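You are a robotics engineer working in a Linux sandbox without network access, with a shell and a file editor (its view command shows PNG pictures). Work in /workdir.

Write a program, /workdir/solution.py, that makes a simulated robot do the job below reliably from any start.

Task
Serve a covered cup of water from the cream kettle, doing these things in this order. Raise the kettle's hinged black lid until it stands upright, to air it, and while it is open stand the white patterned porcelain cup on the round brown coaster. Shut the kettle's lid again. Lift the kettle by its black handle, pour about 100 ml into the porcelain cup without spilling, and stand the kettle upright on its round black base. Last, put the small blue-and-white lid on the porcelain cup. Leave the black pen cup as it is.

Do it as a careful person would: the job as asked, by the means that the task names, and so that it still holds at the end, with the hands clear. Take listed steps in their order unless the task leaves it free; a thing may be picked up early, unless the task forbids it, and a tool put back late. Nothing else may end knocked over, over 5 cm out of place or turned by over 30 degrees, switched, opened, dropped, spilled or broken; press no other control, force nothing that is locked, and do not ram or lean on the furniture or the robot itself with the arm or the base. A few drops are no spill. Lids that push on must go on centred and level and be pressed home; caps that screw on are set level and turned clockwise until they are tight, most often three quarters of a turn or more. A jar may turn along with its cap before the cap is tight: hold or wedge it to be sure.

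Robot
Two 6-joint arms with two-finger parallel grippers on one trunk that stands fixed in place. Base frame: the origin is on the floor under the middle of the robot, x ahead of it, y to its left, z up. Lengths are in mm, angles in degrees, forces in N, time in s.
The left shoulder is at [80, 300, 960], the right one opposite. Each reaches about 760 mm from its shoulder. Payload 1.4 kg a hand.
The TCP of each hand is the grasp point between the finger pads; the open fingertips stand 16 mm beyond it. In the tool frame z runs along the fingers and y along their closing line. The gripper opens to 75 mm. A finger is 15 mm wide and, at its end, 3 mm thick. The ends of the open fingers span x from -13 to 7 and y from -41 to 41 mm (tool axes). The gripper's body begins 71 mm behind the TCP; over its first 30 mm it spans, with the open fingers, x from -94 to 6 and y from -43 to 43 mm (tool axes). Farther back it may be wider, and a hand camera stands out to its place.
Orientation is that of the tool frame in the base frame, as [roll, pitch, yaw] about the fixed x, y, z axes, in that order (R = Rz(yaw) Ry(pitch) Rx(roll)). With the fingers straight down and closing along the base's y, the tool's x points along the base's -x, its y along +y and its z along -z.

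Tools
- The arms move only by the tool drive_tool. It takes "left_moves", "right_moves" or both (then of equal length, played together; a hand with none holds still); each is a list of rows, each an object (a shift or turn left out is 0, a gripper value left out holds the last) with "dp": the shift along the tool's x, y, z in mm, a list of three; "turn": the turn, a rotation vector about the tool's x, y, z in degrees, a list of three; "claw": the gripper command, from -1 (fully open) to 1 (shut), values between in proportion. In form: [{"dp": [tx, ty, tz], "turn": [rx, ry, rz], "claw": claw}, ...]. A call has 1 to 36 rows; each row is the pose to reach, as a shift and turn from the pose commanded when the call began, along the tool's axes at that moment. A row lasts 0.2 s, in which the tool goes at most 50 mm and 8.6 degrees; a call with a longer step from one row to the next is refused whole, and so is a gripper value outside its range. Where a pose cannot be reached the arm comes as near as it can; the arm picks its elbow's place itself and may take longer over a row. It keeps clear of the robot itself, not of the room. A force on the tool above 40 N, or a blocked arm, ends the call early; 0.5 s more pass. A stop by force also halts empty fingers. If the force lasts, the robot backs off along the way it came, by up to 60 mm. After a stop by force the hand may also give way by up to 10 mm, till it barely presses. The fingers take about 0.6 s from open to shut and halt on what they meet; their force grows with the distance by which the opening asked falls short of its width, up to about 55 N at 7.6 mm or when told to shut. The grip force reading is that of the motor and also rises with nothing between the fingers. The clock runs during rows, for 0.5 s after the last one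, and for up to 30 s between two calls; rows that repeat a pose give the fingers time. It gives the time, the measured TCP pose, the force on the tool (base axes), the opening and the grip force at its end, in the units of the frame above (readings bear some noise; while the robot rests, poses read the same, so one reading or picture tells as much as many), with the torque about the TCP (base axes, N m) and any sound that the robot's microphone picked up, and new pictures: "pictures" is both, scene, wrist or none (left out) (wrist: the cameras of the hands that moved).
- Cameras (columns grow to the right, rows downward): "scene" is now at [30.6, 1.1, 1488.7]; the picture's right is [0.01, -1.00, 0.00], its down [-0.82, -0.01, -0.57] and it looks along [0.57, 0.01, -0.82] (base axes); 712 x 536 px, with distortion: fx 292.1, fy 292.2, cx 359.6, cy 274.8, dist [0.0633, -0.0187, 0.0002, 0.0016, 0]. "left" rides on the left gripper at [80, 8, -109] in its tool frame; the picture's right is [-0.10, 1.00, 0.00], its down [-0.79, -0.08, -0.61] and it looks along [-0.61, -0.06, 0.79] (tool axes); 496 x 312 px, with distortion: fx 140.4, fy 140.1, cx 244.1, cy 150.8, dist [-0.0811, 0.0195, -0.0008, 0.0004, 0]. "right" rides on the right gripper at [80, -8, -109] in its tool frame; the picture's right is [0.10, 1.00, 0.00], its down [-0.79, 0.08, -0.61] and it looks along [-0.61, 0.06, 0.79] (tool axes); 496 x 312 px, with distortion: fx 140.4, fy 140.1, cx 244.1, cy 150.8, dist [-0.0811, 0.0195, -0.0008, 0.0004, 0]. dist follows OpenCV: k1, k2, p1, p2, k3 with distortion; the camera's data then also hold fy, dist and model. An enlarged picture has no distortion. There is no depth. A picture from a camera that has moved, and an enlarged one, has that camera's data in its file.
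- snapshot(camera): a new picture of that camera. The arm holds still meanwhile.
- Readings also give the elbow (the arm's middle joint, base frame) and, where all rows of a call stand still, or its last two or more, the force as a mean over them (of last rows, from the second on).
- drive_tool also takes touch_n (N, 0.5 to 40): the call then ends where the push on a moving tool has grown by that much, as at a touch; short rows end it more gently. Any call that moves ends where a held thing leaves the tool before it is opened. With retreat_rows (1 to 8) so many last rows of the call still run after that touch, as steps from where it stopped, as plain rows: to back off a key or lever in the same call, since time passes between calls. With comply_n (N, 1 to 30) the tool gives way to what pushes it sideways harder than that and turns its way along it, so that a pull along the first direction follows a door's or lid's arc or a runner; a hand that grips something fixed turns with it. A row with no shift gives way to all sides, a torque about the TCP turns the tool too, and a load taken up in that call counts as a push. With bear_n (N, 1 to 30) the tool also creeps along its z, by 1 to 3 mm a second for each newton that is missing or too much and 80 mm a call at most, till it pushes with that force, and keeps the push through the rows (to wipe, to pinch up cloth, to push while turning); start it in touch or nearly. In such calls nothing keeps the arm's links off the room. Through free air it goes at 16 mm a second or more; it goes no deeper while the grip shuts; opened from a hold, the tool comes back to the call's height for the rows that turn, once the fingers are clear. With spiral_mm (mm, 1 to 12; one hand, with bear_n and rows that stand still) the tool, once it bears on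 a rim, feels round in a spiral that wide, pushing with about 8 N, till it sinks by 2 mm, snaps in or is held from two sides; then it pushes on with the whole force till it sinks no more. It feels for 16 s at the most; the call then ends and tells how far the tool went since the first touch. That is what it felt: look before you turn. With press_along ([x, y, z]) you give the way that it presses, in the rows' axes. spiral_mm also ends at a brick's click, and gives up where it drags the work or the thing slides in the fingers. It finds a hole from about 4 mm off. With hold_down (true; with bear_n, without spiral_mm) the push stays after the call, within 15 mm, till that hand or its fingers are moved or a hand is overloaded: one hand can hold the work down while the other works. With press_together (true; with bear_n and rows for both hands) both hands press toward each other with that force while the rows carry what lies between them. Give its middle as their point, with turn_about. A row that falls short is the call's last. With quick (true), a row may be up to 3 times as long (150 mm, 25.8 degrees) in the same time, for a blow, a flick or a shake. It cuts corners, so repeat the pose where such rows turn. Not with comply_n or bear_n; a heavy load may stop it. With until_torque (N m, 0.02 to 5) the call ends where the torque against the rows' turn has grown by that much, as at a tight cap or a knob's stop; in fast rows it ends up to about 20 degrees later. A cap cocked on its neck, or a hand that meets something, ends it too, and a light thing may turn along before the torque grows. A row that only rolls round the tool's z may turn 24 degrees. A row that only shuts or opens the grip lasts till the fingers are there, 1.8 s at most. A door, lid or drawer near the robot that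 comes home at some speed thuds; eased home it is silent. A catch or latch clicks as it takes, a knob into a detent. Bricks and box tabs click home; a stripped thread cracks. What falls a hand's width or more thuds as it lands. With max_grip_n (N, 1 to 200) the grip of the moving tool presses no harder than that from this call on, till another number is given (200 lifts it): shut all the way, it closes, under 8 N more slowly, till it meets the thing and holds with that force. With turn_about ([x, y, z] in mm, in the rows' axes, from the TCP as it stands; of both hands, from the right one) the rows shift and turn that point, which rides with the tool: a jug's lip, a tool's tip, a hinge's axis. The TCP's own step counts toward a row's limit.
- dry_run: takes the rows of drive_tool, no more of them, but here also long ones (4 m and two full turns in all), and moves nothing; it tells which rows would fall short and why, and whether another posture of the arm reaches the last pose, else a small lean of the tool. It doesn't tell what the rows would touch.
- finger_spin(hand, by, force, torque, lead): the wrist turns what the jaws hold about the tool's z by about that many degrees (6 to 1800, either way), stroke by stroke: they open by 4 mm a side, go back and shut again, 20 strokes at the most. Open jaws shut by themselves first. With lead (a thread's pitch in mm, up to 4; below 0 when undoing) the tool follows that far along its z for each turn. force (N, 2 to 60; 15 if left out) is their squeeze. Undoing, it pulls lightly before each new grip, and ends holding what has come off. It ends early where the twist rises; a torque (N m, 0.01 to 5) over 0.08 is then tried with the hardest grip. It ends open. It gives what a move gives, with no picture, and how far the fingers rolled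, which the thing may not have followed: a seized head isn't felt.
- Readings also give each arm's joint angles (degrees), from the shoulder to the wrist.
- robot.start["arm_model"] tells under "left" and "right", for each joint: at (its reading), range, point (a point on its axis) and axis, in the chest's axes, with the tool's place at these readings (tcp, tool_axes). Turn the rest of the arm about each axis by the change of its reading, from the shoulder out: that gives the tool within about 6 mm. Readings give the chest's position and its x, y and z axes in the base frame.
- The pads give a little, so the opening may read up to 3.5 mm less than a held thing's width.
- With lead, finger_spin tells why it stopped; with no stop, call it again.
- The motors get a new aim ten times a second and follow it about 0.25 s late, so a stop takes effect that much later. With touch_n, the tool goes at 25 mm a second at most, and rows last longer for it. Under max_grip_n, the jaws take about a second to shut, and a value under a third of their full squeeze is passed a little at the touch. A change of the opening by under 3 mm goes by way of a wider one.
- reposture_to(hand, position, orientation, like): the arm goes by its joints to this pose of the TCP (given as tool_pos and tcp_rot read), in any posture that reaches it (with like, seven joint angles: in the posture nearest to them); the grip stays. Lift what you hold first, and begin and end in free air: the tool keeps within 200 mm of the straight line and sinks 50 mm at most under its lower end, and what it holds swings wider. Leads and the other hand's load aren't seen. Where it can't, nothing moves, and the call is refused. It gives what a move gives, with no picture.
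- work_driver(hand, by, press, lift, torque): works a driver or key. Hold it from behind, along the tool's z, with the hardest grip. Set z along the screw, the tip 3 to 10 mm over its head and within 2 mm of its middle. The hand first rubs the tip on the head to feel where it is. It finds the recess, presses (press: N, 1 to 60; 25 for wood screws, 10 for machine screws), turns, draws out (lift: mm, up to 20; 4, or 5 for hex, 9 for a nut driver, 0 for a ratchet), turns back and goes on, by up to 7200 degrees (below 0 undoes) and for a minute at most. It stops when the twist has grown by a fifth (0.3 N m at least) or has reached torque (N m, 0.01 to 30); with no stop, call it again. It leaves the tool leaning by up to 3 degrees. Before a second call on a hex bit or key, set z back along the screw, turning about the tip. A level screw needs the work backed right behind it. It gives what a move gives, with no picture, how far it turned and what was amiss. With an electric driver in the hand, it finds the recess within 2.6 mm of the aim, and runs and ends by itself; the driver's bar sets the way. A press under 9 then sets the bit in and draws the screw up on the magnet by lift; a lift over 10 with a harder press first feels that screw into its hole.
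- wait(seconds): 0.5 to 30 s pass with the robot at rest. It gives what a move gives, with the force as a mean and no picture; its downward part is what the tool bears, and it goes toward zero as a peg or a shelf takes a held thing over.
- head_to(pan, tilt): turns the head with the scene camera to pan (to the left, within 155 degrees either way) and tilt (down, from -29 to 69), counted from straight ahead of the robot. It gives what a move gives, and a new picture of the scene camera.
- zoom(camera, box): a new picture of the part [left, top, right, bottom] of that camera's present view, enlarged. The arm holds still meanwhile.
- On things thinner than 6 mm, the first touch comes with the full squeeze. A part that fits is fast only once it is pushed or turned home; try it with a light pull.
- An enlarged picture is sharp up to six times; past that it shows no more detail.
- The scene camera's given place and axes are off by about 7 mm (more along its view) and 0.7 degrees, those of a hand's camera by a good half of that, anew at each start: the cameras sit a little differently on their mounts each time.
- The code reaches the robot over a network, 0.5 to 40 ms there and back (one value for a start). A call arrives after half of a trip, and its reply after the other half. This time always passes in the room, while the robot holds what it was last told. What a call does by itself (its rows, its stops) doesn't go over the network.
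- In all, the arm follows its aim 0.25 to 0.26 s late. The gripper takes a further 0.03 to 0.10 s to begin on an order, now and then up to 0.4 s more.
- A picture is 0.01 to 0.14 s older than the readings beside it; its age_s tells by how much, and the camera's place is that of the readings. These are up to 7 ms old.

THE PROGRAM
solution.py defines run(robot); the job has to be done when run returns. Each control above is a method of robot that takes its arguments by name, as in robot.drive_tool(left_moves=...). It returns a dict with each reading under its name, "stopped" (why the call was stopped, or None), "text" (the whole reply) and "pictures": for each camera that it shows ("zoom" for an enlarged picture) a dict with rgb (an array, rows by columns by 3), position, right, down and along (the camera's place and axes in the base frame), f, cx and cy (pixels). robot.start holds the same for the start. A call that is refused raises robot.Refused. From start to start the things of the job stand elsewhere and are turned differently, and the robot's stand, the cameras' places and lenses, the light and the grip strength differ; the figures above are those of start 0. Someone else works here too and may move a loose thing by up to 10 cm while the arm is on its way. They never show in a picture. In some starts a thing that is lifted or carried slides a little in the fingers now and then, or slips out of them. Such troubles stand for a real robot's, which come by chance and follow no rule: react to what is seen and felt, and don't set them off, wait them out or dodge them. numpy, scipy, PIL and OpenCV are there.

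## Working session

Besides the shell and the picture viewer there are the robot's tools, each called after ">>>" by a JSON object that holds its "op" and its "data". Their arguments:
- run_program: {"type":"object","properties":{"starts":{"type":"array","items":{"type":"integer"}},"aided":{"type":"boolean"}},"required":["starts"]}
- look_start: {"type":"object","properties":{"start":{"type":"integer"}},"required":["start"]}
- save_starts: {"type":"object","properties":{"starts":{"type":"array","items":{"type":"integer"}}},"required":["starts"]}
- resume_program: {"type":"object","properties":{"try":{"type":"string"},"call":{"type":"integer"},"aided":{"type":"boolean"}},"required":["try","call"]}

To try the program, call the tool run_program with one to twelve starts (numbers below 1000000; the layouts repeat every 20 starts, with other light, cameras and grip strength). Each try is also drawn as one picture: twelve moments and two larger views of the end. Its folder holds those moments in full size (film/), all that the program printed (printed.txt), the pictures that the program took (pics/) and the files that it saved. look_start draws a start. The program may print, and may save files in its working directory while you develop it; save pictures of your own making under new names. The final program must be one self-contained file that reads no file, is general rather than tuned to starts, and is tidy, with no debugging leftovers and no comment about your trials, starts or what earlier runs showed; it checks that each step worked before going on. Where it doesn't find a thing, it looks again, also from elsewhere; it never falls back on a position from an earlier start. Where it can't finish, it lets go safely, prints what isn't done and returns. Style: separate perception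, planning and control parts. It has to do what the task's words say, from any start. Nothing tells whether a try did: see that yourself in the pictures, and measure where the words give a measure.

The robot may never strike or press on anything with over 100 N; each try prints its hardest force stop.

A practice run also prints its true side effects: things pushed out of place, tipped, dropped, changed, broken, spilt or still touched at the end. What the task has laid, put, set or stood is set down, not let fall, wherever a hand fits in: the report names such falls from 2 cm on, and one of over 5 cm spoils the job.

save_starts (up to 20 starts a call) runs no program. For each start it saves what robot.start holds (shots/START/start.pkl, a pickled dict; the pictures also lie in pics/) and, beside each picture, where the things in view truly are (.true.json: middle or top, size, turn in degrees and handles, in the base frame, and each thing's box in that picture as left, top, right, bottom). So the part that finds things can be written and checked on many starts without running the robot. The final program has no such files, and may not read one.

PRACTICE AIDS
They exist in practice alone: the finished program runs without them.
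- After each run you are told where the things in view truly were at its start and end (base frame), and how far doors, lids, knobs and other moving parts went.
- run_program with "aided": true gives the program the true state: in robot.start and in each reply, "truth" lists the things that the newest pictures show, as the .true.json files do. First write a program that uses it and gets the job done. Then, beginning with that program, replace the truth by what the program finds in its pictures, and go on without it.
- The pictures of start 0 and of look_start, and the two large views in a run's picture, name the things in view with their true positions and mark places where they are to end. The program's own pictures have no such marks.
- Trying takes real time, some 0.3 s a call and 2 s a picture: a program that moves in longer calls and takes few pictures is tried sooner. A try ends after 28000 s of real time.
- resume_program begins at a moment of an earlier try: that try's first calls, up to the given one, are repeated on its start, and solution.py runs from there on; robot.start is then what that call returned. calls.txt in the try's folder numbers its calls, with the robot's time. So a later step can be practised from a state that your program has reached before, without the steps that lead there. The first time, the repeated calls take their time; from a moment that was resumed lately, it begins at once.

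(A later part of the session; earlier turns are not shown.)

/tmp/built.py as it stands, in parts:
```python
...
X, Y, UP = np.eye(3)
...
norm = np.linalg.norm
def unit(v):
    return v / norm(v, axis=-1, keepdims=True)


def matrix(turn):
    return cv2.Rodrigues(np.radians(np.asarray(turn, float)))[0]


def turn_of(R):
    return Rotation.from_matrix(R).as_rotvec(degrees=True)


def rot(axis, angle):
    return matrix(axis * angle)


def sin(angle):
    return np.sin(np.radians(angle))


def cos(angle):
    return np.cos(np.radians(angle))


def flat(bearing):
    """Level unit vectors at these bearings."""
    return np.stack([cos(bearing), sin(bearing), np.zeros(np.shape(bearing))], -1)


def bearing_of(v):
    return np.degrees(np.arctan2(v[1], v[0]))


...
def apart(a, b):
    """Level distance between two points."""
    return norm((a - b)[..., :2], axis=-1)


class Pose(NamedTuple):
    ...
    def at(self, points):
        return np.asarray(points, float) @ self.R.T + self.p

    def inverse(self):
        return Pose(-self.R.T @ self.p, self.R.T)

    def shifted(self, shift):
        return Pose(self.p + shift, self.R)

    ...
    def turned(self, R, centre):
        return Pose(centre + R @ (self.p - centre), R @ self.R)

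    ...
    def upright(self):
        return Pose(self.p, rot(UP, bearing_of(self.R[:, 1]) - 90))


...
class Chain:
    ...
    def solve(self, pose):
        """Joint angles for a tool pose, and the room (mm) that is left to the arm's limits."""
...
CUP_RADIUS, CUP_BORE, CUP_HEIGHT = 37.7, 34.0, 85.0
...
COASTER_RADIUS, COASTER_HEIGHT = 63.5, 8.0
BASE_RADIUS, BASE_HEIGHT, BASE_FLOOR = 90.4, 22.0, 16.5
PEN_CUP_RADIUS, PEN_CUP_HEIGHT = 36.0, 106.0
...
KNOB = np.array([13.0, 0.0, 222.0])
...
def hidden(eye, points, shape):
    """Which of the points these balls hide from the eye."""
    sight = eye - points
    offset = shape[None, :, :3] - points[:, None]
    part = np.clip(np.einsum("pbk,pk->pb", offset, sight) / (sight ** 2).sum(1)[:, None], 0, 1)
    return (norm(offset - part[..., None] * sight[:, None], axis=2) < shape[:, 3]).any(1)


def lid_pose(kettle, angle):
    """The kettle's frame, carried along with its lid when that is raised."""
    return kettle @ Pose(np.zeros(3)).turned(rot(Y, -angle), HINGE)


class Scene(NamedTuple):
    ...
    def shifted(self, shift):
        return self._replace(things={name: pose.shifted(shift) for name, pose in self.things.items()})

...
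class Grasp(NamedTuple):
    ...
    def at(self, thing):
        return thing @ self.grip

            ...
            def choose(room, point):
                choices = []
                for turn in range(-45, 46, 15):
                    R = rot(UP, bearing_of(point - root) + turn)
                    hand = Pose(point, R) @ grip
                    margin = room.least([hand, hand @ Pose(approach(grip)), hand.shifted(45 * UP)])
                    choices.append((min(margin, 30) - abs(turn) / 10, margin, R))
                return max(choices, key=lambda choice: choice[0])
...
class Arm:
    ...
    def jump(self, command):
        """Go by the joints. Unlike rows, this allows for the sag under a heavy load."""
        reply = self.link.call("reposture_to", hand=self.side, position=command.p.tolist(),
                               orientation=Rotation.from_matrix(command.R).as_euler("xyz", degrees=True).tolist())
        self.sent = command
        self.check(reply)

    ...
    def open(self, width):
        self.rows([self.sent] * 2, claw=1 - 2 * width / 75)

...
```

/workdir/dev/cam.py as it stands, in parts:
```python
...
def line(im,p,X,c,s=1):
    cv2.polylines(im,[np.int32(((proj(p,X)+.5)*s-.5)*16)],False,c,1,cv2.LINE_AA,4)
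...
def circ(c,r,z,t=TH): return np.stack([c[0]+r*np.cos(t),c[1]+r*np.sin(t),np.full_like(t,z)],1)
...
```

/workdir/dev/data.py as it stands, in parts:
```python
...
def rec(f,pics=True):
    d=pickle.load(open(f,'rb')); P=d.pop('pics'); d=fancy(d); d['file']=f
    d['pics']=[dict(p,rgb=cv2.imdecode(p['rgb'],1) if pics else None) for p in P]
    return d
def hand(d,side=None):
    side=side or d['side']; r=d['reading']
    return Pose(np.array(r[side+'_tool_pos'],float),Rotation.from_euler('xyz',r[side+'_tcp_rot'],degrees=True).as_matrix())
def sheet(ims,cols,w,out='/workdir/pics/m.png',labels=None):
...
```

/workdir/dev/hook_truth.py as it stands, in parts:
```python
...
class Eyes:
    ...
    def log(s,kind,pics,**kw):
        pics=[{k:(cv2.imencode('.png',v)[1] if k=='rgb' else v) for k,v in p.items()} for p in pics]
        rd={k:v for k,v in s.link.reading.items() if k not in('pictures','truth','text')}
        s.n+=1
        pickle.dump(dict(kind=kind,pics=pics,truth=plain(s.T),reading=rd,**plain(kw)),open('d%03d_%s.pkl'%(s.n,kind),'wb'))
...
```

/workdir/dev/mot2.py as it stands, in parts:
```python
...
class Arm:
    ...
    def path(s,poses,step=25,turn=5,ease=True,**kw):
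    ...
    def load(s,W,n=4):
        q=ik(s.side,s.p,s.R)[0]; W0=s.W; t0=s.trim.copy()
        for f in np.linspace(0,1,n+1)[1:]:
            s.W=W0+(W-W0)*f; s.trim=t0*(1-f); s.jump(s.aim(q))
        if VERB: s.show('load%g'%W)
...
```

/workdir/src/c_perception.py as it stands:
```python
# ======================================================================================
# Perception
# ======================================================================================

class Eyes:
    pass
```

View /workdir/pics/m.png

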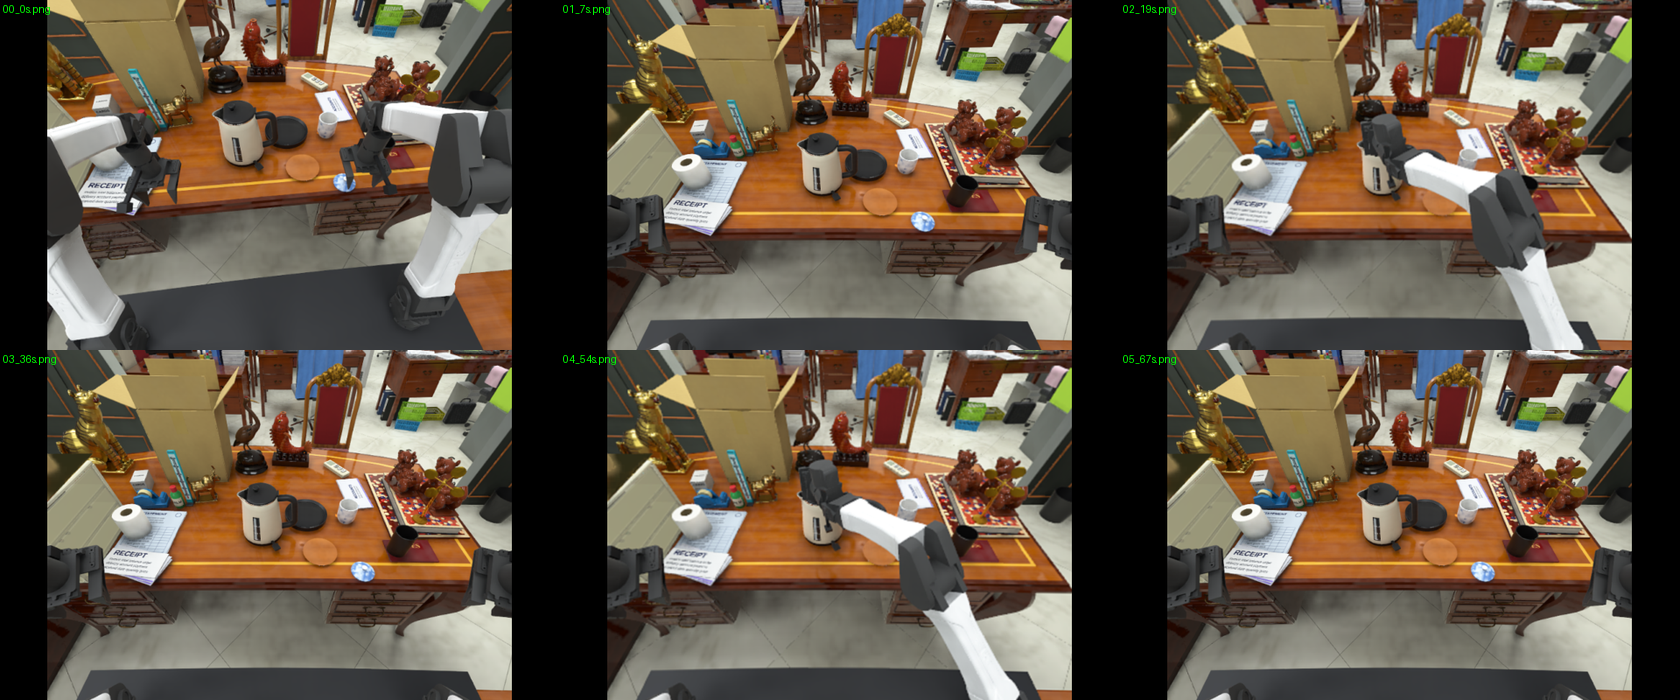

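```bash
cd /workdir && python3 - <<'E'
exec(open('/workdir/dev/data.py').read())
sys.path.insert(0,'dev'); import cam
ims=[]
for f in ('d004','d006'):
    d=rec(glob.glob('/workdir/runs/027_start1/%s*.pkl'%f)[0]); K=d['truth']['kettle']; p=d['pics'][1]
    p={k:np.array(v) if isinstance(v,list) else v for k,v in p.items()}
    im=cv2.resize(p['rgb'],None,fx=2,fy=2,interpolation=cv2.INTER_CUBIC)
    for r,z,u in ((12,222,13),(62,194,0),(65,160,0),(78,13,0)):
        cam.line(im,p,K.at(cam.circ((u,0),r,z)),(0,255,0),2)
    H=hand(d)
    for y in (24,-24): cam.line(im,p,H.at([(6,y,-40),(6,y,16),(-6,y,16),(-21,y,0)]),(255,0,255),2)
    ims.append(im[100:800,300:1100])
sheet(ims,2,800)
E
```

```text
(no output)
```

View /workdir/pics/m.png

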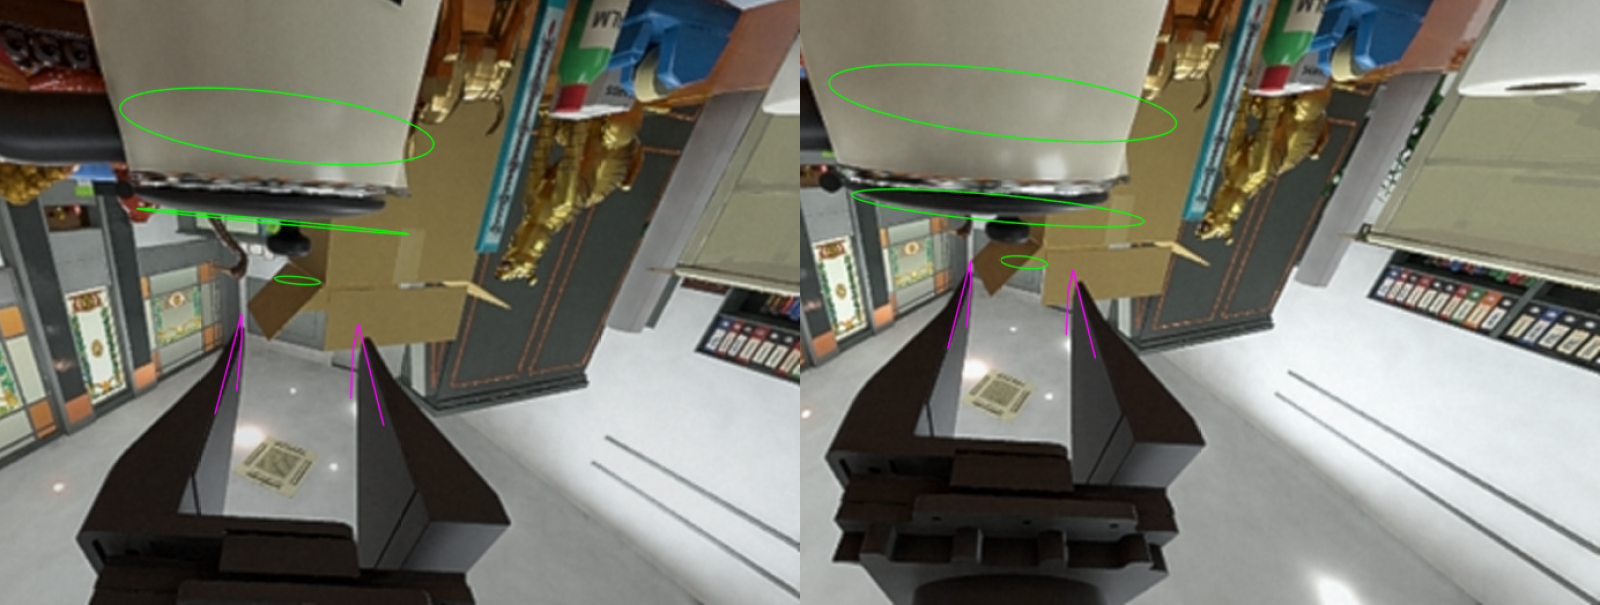

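```bash
cd /workdir && python3 - <<'E'
exec(open('/workdir/dev/data.py').read())
d=rec('/workdir/runs/027_start1/d003_survey.pkl')
for p in d['pics']: print(p['rgb'].shape,p['f'])
sheet([p['rgb'] for p in d['pics'][2:]]+[rec('/workdir/runs/027_start1/d004_close.pkl')['pics'][0]['rgb']],3,600)
E
```

```text
(536, 712, 3) 351.3
(539, 712, 3) 542.7
(539, 712, 3) 1250.5
(539, 712, 3) 3017.6
(539, 712, 3) 3527.2
(539, 712, 3) 2965.0
(539, 712, 3) 2669.1
```

View /workdir/pics/m.png

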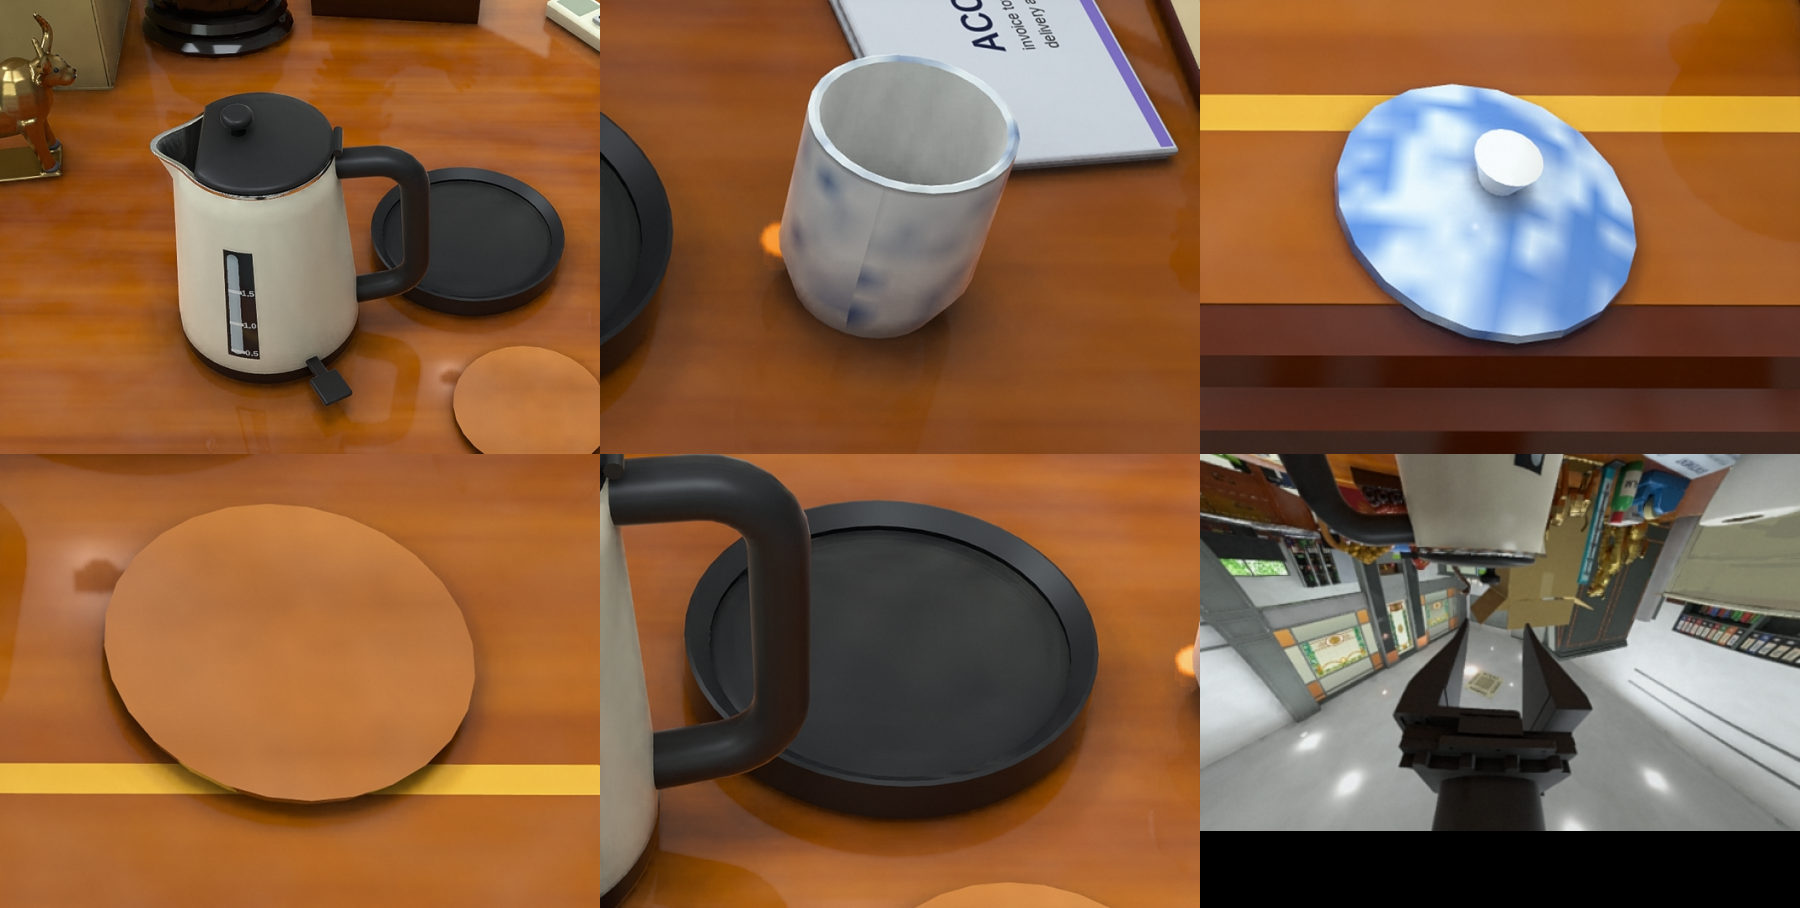

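```bash
cd /workdir && cat > src/c1_outlines.py <<'E'
# ======================================================================================
# Perception, first part: the outlines that the shapes show to a camera
# ======================================================================================

PALE, DARK, TAN = range(3)


class Outline(NamedTuple):
    """Points on the edges of a shape, unit normals that point off it across the sight, and its tone there."""
    points: np.ndarray
    normals: np.ndarray
    tones: np.ndarray

    def only(self, chosen):
        return Outline(*(part[chosen] for part in self))

    def placed(self, pose):
        return Outline(pose.at(self.points), self.normals @ pose.R.T, self.tones)


def joined(*outlines):
    return Outline(*map(np.concatenate, zip(*outlines)))


def along(corners, lengths, spacing):
    """Pairs of neighbouring places at even spacing along a line."""
    marks = np.append(0, np.cumsum(lengths))
    count = int(marks[-1] / spacing) + 1
    places = (np.arange(count) + 0.5) * marks[-1] / count
    return [np.column_stack([np.interp(places + nudge, marks, c) for c in corners.T]) for nudge in (-0.2, 0.2)]


def edge(eye, behind, ahead, tone):
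    """The edge that runs from behind to ahead with the shape on its left, as the eye sees it."""
    points = (behind + ahead) / 2
    return Outline(points, unit(np.cross(ahead - behind, eye - points)), np.full(len(points), tone))


def line(eye, corners, tone, spacing=5.0):
    corners = np.array(corners, float)
    return edge(eye, *along(corners, norm(np.diff(corners, axis=0), axis=1), spacing), tone)


def lathe(eye, profile, tone, spacing=5.0):
    """The outline of a shape turned about z, from its (radius, height) going up. Open ends show their near arc."""
    profile = np.array(profile, float)
    (radius, height), (flare, rise) = profile[:-1].T, np.diff(profile, axis=0).T
    grazing = (radius + flare / np.maximum(rise, 1e-6) * (eye[2] - height)) / max(norm(eye[:2]), 1e-6)
    angles = np.concatenate([[0], np.repeat(np.degrees(np.arccos(np.clip(grazing, -1, 1))), 2), [0]])
    path = np.column_stack([np.repeat(profile, 2, axis=0), angles])
    steps = np.diff(path, axis=0)
    ends = along(path, norm(steps[:, :2], axis=1) + path[1:, 0] * np.radians(abs(steps[:, 2])), spacing)
    shown = (ends[0][:, 2] % 180 != 0) & (ends[1][:, 2] % 180 != 0)
    right, left = ([end[shown, :1] * flat(bearing_of(eye) + side * end[shown, 2]) + end[shown, 1:2] * UP
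                    for end in ends] for side in (1, -1))
    return joined(edge(eye, *right, tone), edge(eye, *left[::-1], tone))


def tube(eye, corners, radius, tone):
    middle = line(eye, corners, tone)
    sight = eye - middle.points
    toward = radius * sight / (sight ** 2).sum(1, keepdims=True)
    sides = [unit(side * middle.normals + toward) for side in (1, -1)]
    return joined(*(Outline(middle.points + radius * normals, normals, middle.tones) for normals in sides))


BODY = np.array([(76.5, 13), (78, 20), (76.5, 45), (65, 160), (62.5, 186)])
HANDLE = ([(-68, 0, 172)] + [(-100 - 24 * sin(a), 0, 148 + 24 * cos(a)) for a in range(0, 91, 15)]
          + [(-128, 0, 70)])
GAUGE = [(-11, 30), (11, 30), (11, 130), (-11, 130)]
CORE = np.array([(0, 0, z, 58) for z in (58, 85, 110, 135)], float)


def lid_outline(eye, angle):
    """The kettle's lid and its knob, in the kettle's frame."""
    frame = lid_pose(Pose(np.zeros(3)), angle)
    eye, knob = frame.inverse().at(eye), Pose(KNOB)
    plate = lathe(eye, [(0, 196), (61, 196), (61, 200), (40, 205), (0, 207)], DARK)
    head = lathe(eye - KNOB, [(0, -5), (8, -5), (12, -2), (12, 2), (8, 5), (0, 5)], DARK, 2.5)
    return joined(plate.only(plate.points[:, 0] < 36), head.placed(knob)).placed(frame)


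def kettle_outline(eye, lid_angle):
    foot = lathe(eye, [(0, 0), (74, 0), (76.5, 13)], DARK)
    gauge = line(eye, [np.interp(z, BODY[:, 1], BODY[:, 0]) * flat(90 + a) + z * UP for a, z in GAUGE + GAUGE[:1]], DARK)
    facing = ((eye - gauge.points) * gauge.points)[:, :2].sum(1) > 0
    parts = joined(tube(eye, HANDLE, 11, DARK), lid_outline(eye, lid_angle))
    return joined(lathe(eye, BODY, PALE), foot.only(foot.points[:, 2] < 12), gauge.only(facing),
                  parts.only(~hidden(eye, parts.points, CORE)))


PROFILES = {
    "cup": (PALE, 4, [(0, 0), (24, 0), (33, 12), (CUP_RADIUS, 30), (CUP_RADIUS, CUP_HEIGHT), (0, CUP_HEIGHT)]),
    "cup lid": (PALE, 3, [(0, 0), (39.5, 0), (39.5, 4), (25, 14), (6, 20), (0, 20)]),
    "coaster": (TAN, 5, [(COASTER_RADIUS - 0.1, COASTER_HEIGHT - 0.1), (COASTER_RADIUS, COASTER_HEIGHT),
                         (0, COASTER_HEIGHT)]),
    "base": (DARK, 6, [(0, 0), (88, 0), (BASE_RADIUS, BASE_HEIGHT), (0, BASE_HEIGHT)]),
    "pen cup": (DARK, 6, [(0, 6), (PEN_CUP_RADIUS, 6), (PEN_CUP_RADIUS, PEN_CUP_HEIGHT), (0, PEN_CUP_HEIGHT)]),
}


def outline_of(name, eye, lid_angle=0.0):
    """A thing's outline in its own frame, for an eye given in that frame."""
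    if name == "kettle":
        return kettle_outline(eye, lid_angle)
    tone, spacing, profile = PROFILES[name]
    return lathe(eye, profile, tone, spacing)


E
cat > src/c2_fitting.py <<'E'
# ======================================================================================
# Perception, second part: fitting outlines to pictures
# ======================================================================================

class View:
    """A picture with its camera, and the balls that stand in the way of its sight."""

    def __init__(self, picture, shift=0.0, blockers=np.zeros((0, 4))):
        self.rgb = np.asarray(picture["rgb"], np.float32)
        self.eye = np.array(picture["position"], float) + shift
        self.axes = np.array([picture[key] for key in ("right", "down", "along")], float)
        self.focal = np.array([picture["f"], picture.get("fy", picture["f"])], float)
        self.centre = np.array([picture["cx"], picture["cy"]], float)
        self.radial = picture.get("dist", (0, 0))[:2]
        self.size, self.blockers = np.array(self.rgb.shape[1::-1]), blockers

    def project(self, points):
        local = (points - self.eye) @ self.axes.T
        plane = local[..., :2] / np.maximum(local[..., 2:], 1)
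        square = np.minimum((plane ** 2).sum(-1, keepdims=True), 5)
        return self.centre + self.focal * plane * (1 + square * (self.radial[0] + square * self.radial[1]))

    def shows(self, points):
        pixels = self.project(points)
        return ((pixels > 1) & (pixels < self.size - 2)).all(-1) & ~hidden(self.eye, points, self.blockers)

    def grain(self, point):
        """The size of a pixel at this point."""
        return max((point - self.eye) @ self.axes[2], 1) / self.focal[0]

    def blurred(self, pixels):
        return cv2.GaussianBlur(self.rgb, (0, 0), max(pixels, 0.5))

    def colours(self, image, points):
        """Of a two-dimensional array of points."""
        return cv2.remap(image, self.project(points).astype(np.float32), None, cv2.INTER_LINEAR,
                         borderMode=cv2.BORDER_REPLICATE)


def ramp(value, zero, one):
    return np.clip((value - zero) / (one - zero), 0, 1)


def edge_strength(inner, outer, tones):
    """From 0 to 1: how well a pair of colours fits an edge with a tone on its inner side. Tones go by column."""
    red, green, blue = np.moveaxis(inner + 8, -1, 0)
    change = np.log((inner + 20) / (outer + 20))
    rise = change[..., 2]
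    fall = np.log((outer.max(-1) + 20) / (inner.max(-1) + 20))
    pale = ramp(blue / red, 0.4, 0.6) * ramp(blue, 35, 70) * np.maximum(rise, norm(change, axis=-1) / 5)
    dark = ramp(inner.max(-1), 130, 80) * fall
    tan = ramp(abs(green / red - 0.64), 0.22, 0.12) * ramp(red, 70, 110) * 2.5 * norm(change, axis=-1)
    strength = np.maximum(np.choose(tones, (pale, dark, tan)), 0)
    return strength / (strength + 0.25)


def match(view, outline, shifts, reach):
    """How well the outline matches at each of these shifts, judged by the colours within reach of it."""
    if len(outline.points) < 8:
        return np.zeros(len(shifts))
    grain = view.grain(outline.points[0])
    image, offsets = view.blurred(reach / grain / 2), max(reach, 1.2 * grain) * outline.normals
    inner, outer = (view.colours(image, shifts[:, None] + outline.points + side * offsets) for side in (-1, 1))
    return edge_strength(inner, outer, outline.tones).mean(1)


def find_edges(view, outline, reach):
    """How far along its normal each point's edge lies, and how strong that is."""
    grain = view.grain(outline.points.mean(0))
    step = max(reach / 12, 0.6 * grain)
    count = int(reach / step) + 4
    offsets = step * np.arange(-count, count + 1)
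    colours = view.colours(view.blurred(step / grain), outline.points + offsets[:, None, None] * outline.normals)
    offsets = offsets[2:-2, None]
    strength = edge_strength(colours[:-4], colours[4:], outline.tones)
    steep = norm(colours[1:-3] - colours[3:-1], axis=-1)
    peak = (steep[1:-1] >= steep[:-2]) & (steep[1:-1] > steep[2:])
    worth = peak * strength[1:-1] * np.exp(-0.5 * (offsets[1:-1] / max(reach, 2 * step)) ** 2)
    row, column = worth.argmax(0) + 1, np.arange(len(outline.points))
    before, here, after = (steep[row + k, column] for k in (-1, 0, 1))
    part = np.clip(0.5 * (after - before) / np.maximum(2 * here - before - after, 1e-6), -0.5, 0.5)
    return offsets[row, 0] + part * step, strength[row, column] * peak[row - 1, column]


class Fit(NamedTuple):
    score: float  # the share of the outline in sight that lies on an edge of the picture
    pose: Pose
    count: int  # of the outline's points in sight


def in_sight(view, shape, pose):
    outline = shape(pose.inverse().at(view.eye)).placed(pose)
    return outline.only(view.shows(outline.points))


def refine(view, shape, pose, prior, spread, reaches):
    """Pull a pose on to the picture's edges. It is expected within spread (3 shifts, 3 turns) of the prior."""
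    stiffness = np.diag(1 / np.square(np.multiply(spread, [1, 1, 1] + [np.pi / 180] * 3)))
    for reach in reaches:
        outline = in_sight(view, shape, pose)
        if len(outline.points) < 12:
            return Fit(0.0, pose, 0)
        found, strength = find_edges(view, outline, reach)
        centre = outline.points.mean(0)
        slopes = np.hstack([outline.normals, np.cross(outline.points - centre, outline.normals)])
        back = np.append(prior.at(pose.inverse().at(centre)) - centre, np.radians(turn_of(prior.R @ pose.R.T)))
        noise, step = max(0.5, 0.5 * view.grain(centre)), np.zeros(6)
        for width in np.geomspace(reach, max(reach / 4, noise), 4):
            weights = strength / (1 + ((found - slopes @ step) / width) ** 2) ** 2 / (3 * width) ** 2
            step = np.linalg.solve(slopes.T * weights @ slopes + stiffness, slopes.T @ (weights * found) + stiffness @ back)
        pose = pose.turned(matrix(np.degrees(step[3:])), centre).shifted(step[:3])
    near = np.exp(-0.5 * ((found - slopes @ step) / (2 * noise)) ** 2)
    return Fit((near * ramp(strength, 0.1, 0.5)).mean(), pose, len(near))


def peaks(scores, places, count, distance):
    """The indices of the best places that lie well apart."""
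    chosen, scores = [], scores.copy()
    for _ in range(count):
        chosen.append(scores.argmax())
        scores[norm(places - places[chosen[-1]], axis=1) < distance] = -1
    return chosen


def lock_on(view, shape, guess, leeway, spread):
    """The best fit of a shape that lies up to leeway across the sight from where it is guessed."""
    outline = in_sight(view, shape, guess)
    if len(outline.points) < 12:
        return Fit(0.0, guess, 0)
    sight = unit(outline.points.mean(0) - view.eye)
    across = unit(np.cross(sight, view.axes[1]))
    marks = np.linspace(-leeway, leeway, 2 * int(leeway / 3) + 1)
    shifts = np.array(list(product(marks, marks))) @ [across, np.cross(sight, across)]
    if spread[2] < spread[0] / 3:
        shifts -= shifts[:, 2:] * sight / sight[2]
    scores = match(view, outline, shifts, 3.5)
    fits = [refine(view, shape, guess.shifted(shifts[k]), guess, spread, (10, 6, 4, 2.5, 2))
            for k in peaks(scores, shifts, 3, 9)]
    return max(fits, key=lambda fit: fit.score)


E
mv src/c_perception.py src/c3_eyes.py
cat >> dev/data.py <<'E'
def overlay(view,outline,scale=2,reach=None,crop=True):
    im=cv2.resize(view.rgb.astype(np.uint8),None,fx=scale,fy=scale,interpolation=cv2.INTER_CUBIC)
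    if not len(outline.points): return im
    uv=(view.project(outline.points)+.5)*scale-.5
    for (u,v),t in zip(uv,outline.tones): cv2.circle(im,(int(u*16),int(v*16)),20,[(255,0,0),(0,255,0),(0,0,255)][t],-1,cv2.LINE_AA,4)
    if crop:
        lo=np.maximum(uv.min(0)-50,0).astype(int); hi=(uv.max(0)+50).astype(int); im=im[lo[1]:hi[1],lo[0]:hi[0]]
    return im
E
cat > /tmp/t.py <<'E'
exec(open('/workdir/dev/data.py').read())
import time
d=rec('/workdir/runs/027_start1/d003_survey.pkl'); ims=[]
for p,n in zip(d['pics'][2:],('kettle','cup','cup lid','coaster','base')):
    v=View(p); T=d['truth'][n]; sh=lambda e:outline_of(n,e); t=time.time()
    F=lock_on(v,sh,T,25,(30,30,30,1,1,4 if n=='kettle' else .01))
    print(n,round(F.score,2),F.count,F.pose.p-T.p,turn_of(F.pose.R@T.R.T),'range',(F.pose.p-T.p)@unit(T.p-v.eye),round(time.time()-t,2))
    ims.append(overlay(v,in_sight(v,sh,F.pose)))
d=rec('/workdir/runs/027_start1/d006_close.pkl'); v=View(d['pics'][1]); T=d['truth']['kettle']; sh=lambda e:outline_of('kettle',e)
F=lock_on(v,sh,T,30,(20,20,20,4,4,4)); print(round(F.score,2),F.count,F.pose.at(KNOB)-T.at(KNOB),turn_of(F.pose.R@T.R.T))
ims.append(overlay(v,in_sight(v,sh,F.pose),3))
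sheet(ims,3,640)
E
python3 /tmp/t.py
```

```text
kettle 0.48 407 [ 2.4  7.5 12. ] [-0.3  0.6 -0.2] range -6.944161585645006 0.15
cup 0.7 98 [4.3 6.  4.2] [-0.1  0.  -0. ] range -1.6452678760940216 0.07
cup lid 0.99 86 [ 0.7  8.  14.4] [-0. -0. -0.] range -13.899829272598009 0.08
coaster 0.99 80 [ 0.6  7.7 14.6] [ 0.2  0.1 -0. ] range -12.609614632327446 0.07
base 0.74 102 [ 1.3  7.2 12.2] [ 0.1 -0.  -0. ] range -8.540377475828441 0.07
0.43 195 [13.8 -8.5 -1.4] [-0.3  0.3 -0.5]
```

View /workdir/pics/m.png

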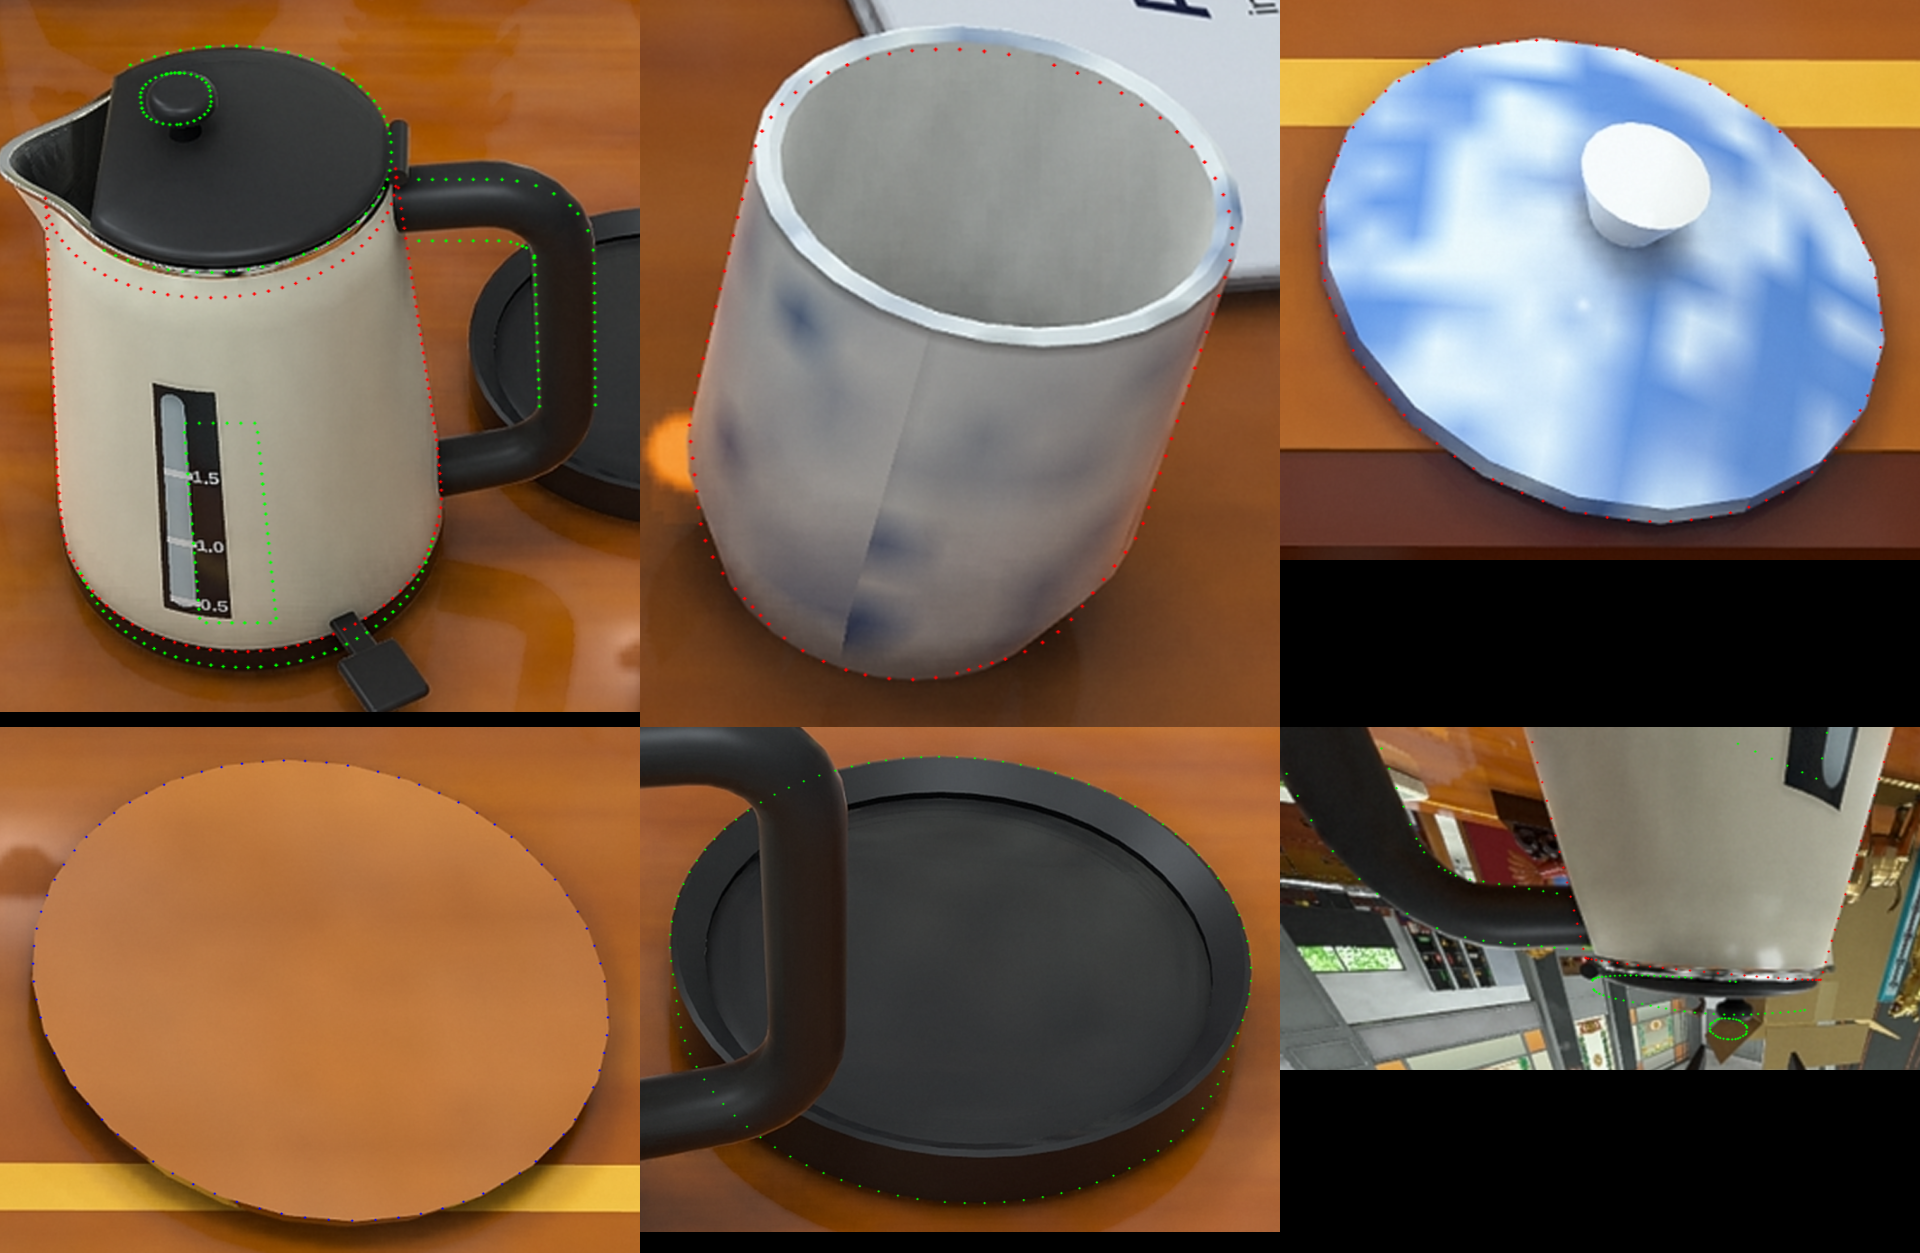

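```bash
cd /workdir && cat > /tmp/t.py <<'E'
exec(open('/workdir/dev/data.py').read())
d=rec('/workdir/runs/027_start1/d003_survey.pkl')
v=View(d['pics'][2],shift=-np.array([1.0,7.4,12.8])); K=d['truth']['kettle'].upright()
def grid(im,xs,ys,step,S):
    im=im.astype(np.uint8).copy()
    for x in range(int(np.ceil(xs.min()/step))*step,int(xs.max())+1,step):
        i=int(np.argmin(abs(xs-x))); im[::3,i]=(0,255,0); cv2.putText(im,str(x),(i-10,12),0,.35,(255,255,255),1)
    for y in range(int(np.ceil(ys.min()/step))*step,int(ys.max())+1,step):
        j=int(np.argmin(abs(ys-y))); im[j,::3]=(0,255,0); cv2.putText(im,str(y),(0,j),0,.35,(255,255,255),1)
    return im
us=np.arange(100,-160,-.3); zs=np.arange(250,0,-.3); U,Z=np.meshgrid(us,zs)
a=grid(v.colours(v.rgb,K.at(np.stack([U,0*U,Z],-1))),us,zs,20,3)
an=np.arange(20,170,.2); zs=np.arange(215,-20,-.3); A,Z=np.meshgrid(an,zs)
R=np.interp(Z,BODY[:,1],BODY[:,0])
b=grid(v.colours(v.rgb,K.at(R[...,None]*flat(A)+Z[...,None]*UP)),an,zs,10,3)
print(K.inverse().at(v.eye))
sheet([a,b],2,860)
E
python3 /tmp/t.py; ls runs/018*/pics | grep png | tr '\n' ' '
```

```text
[-77.4 622.7 706. ]
000_left.png 000_right.png 000_scene.png 002_scene.png 005_right.png 006_zoom.png 016_right.png 017_zoom.png 019_right.png 020_zoom.png 021_scene.png 022_zoom.png 
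```

View /workdir/pics/m.png

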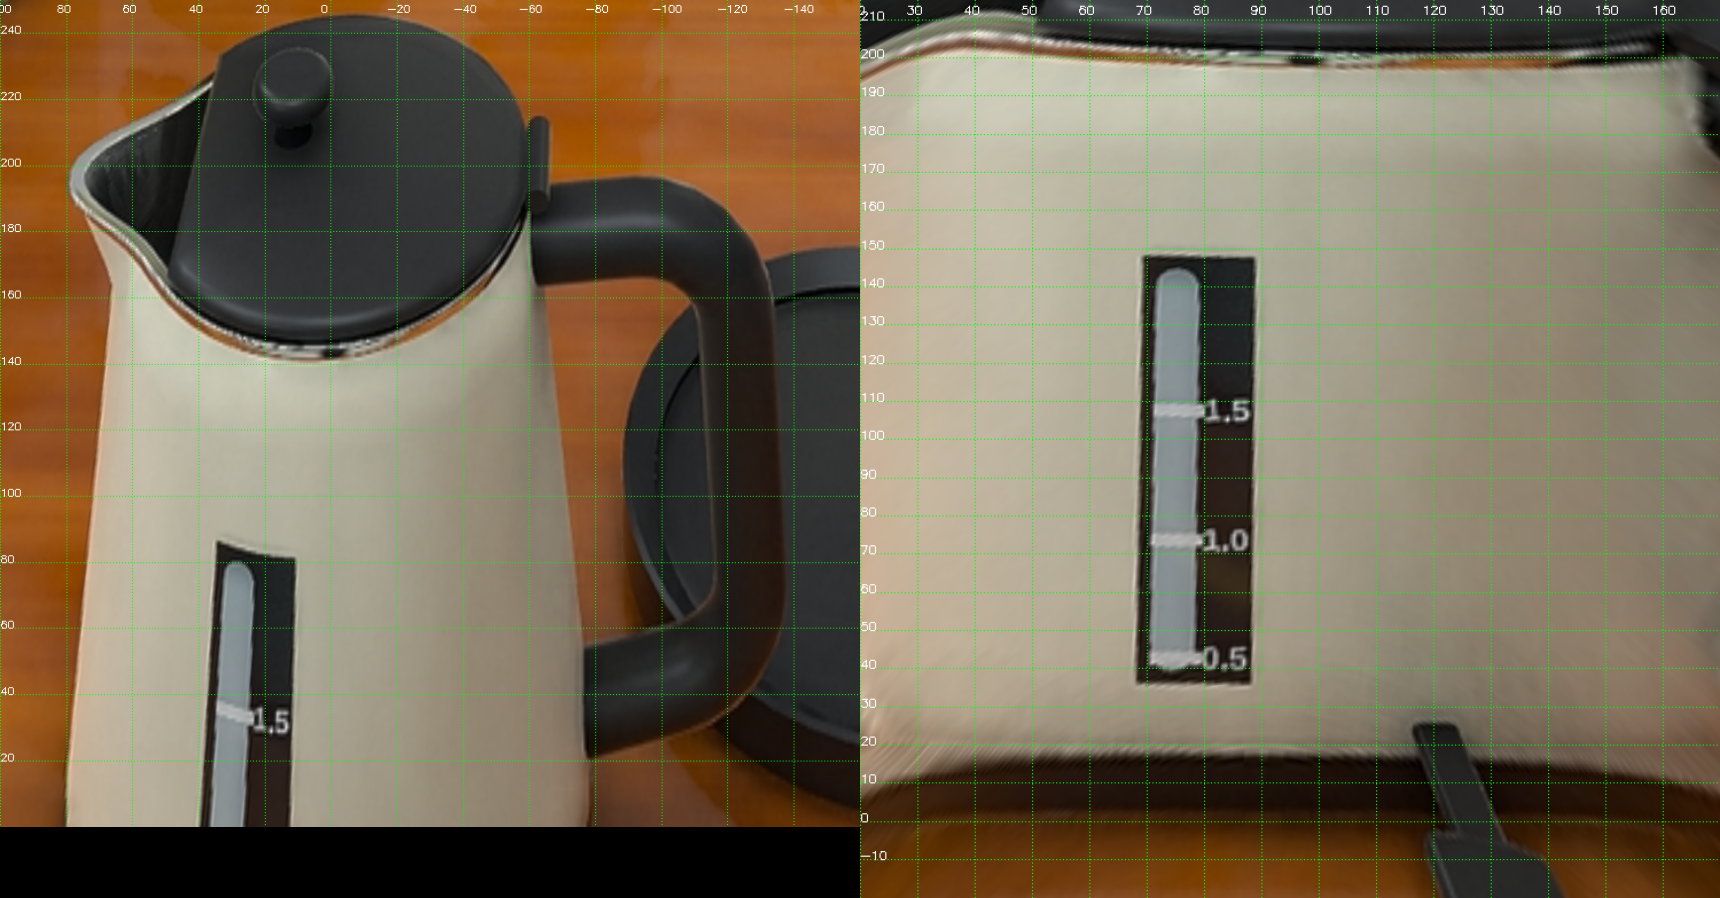

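```bash
cd /workdir && python3 - <<'E'
s=open('src/c1_outlines.py').read()
a=s.index('BODY ='); b=s.index('CORE =')
s=s[:a]+'''BODY = np.array([(77, 16), (78, 24), (76.5, 50), (65.5, 160), (60.5, 192)])
HANDLE = [(-66, 179), (-92, 181.5), (-103, 180), (-113, 174), (-119.5, 165), (-122, 152), (-127, 76),
          (-125.5, 64), (-118, 53), (-106, 46), (-80, 38)]
GAUGE = [(68.5, 36), (88.5, 36), (88.5, 148), (68.5, 148), (68.5, 36)]
'''+s[b:]
s=s.replace("flat(90 + a) + z * UP for a, z in GAUGE + GAUGE[:1]]","flat(a) + z * UP for a, z in GAUGE]")
s=s.replace("tube(eye, HANDLE, 11, DARK)","tube(eye, [(x, 0, z) for x, z in HANDLE], 10.4, DARK)")
s=s.replace("[(0, 196), (61, 196), (61, 200), (40, 205), (0, 207)]","[(0, 196), (59, 196), (59, 199), (52, 202), (0, 204)]")
s=s.replace("(74, 0), (76.5, 13)]","(74, 0), (77, 16)]").replace("[:, 2] < 12","[:, 2] < 15")
open('src/c1_outlines.py','w').write(s)
E
cat >> dev/data.py <<'E'
import json
def pic(f):
    p=json.load(open(f[:-4]+'.json')); p['rgb']=cv2.imread(f)[:,:,::-1].copy(); return p
E
cat > /tmp/t.py <<'E'
exec(open('/workdir/dev/data.py').read())
sh=lambda e:outline_of('kettle',e); ims=[]
K0=Pose(np.array([710,70,780.]),rot(UP,90))
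d=rec('/workdir/runs/027_start1/d003_survey.pkl'); d6=rec('/workdir/runs/027_start1/d006_close.pkl')
for p,T in [(d['pics'][2],d['truth']['kettle']),(d6['pics'][1],d['truth']['kettle'])]+[(pic(glob.glob('/workdir/runs/018*/pics/'+n+'.png')[0]),K0) for n in ('005_right','006_zoom','016_right','017_zoom')]:
    v=View(p); F=lock_on(v,sh,T,30,(20,20,20,4,4,4)); print(round(F.score,2),F.count,F.pose.at(KNOB)-T.at(KNOB),turn_of(F.pose.R@T.R.T),F.pose.inverse().at(v.eye))
    ims.append(overlay(v,in_sight(v,sh,F.pose),3))
sheet(ims,3,640)
E
python3 /tmp/t.py
```

```text
0.68 439 [ 2.8  6.6 14.1] [ 0.2  1.1 -0.1] [-75.8 633.2 693.5]
0.47 197 [ 12.2 -10.1  -7.9] [ 0.2  0.3 -0.8] [-39.9 154.5 189.3]
0.55 304 [ 4.2 -5.3 -5.8] [ 1.7  0.7 -0.7] [-101.   200.2   77.7]
0.54 207 [ 3.3 -4.3 -4.9] [ 1.5 -0.6 -1.5] [-104.   200.9   80.8]
0.67 264 [ 5.3  2.5 -7.8] [0.8 1.9 0.6] [-14.8 203.3 159.7]
0.7 165 [-6.7  6.5 -7.3] [-0.  -0.1  1.6] [-14.5 193.8 165.5]
```

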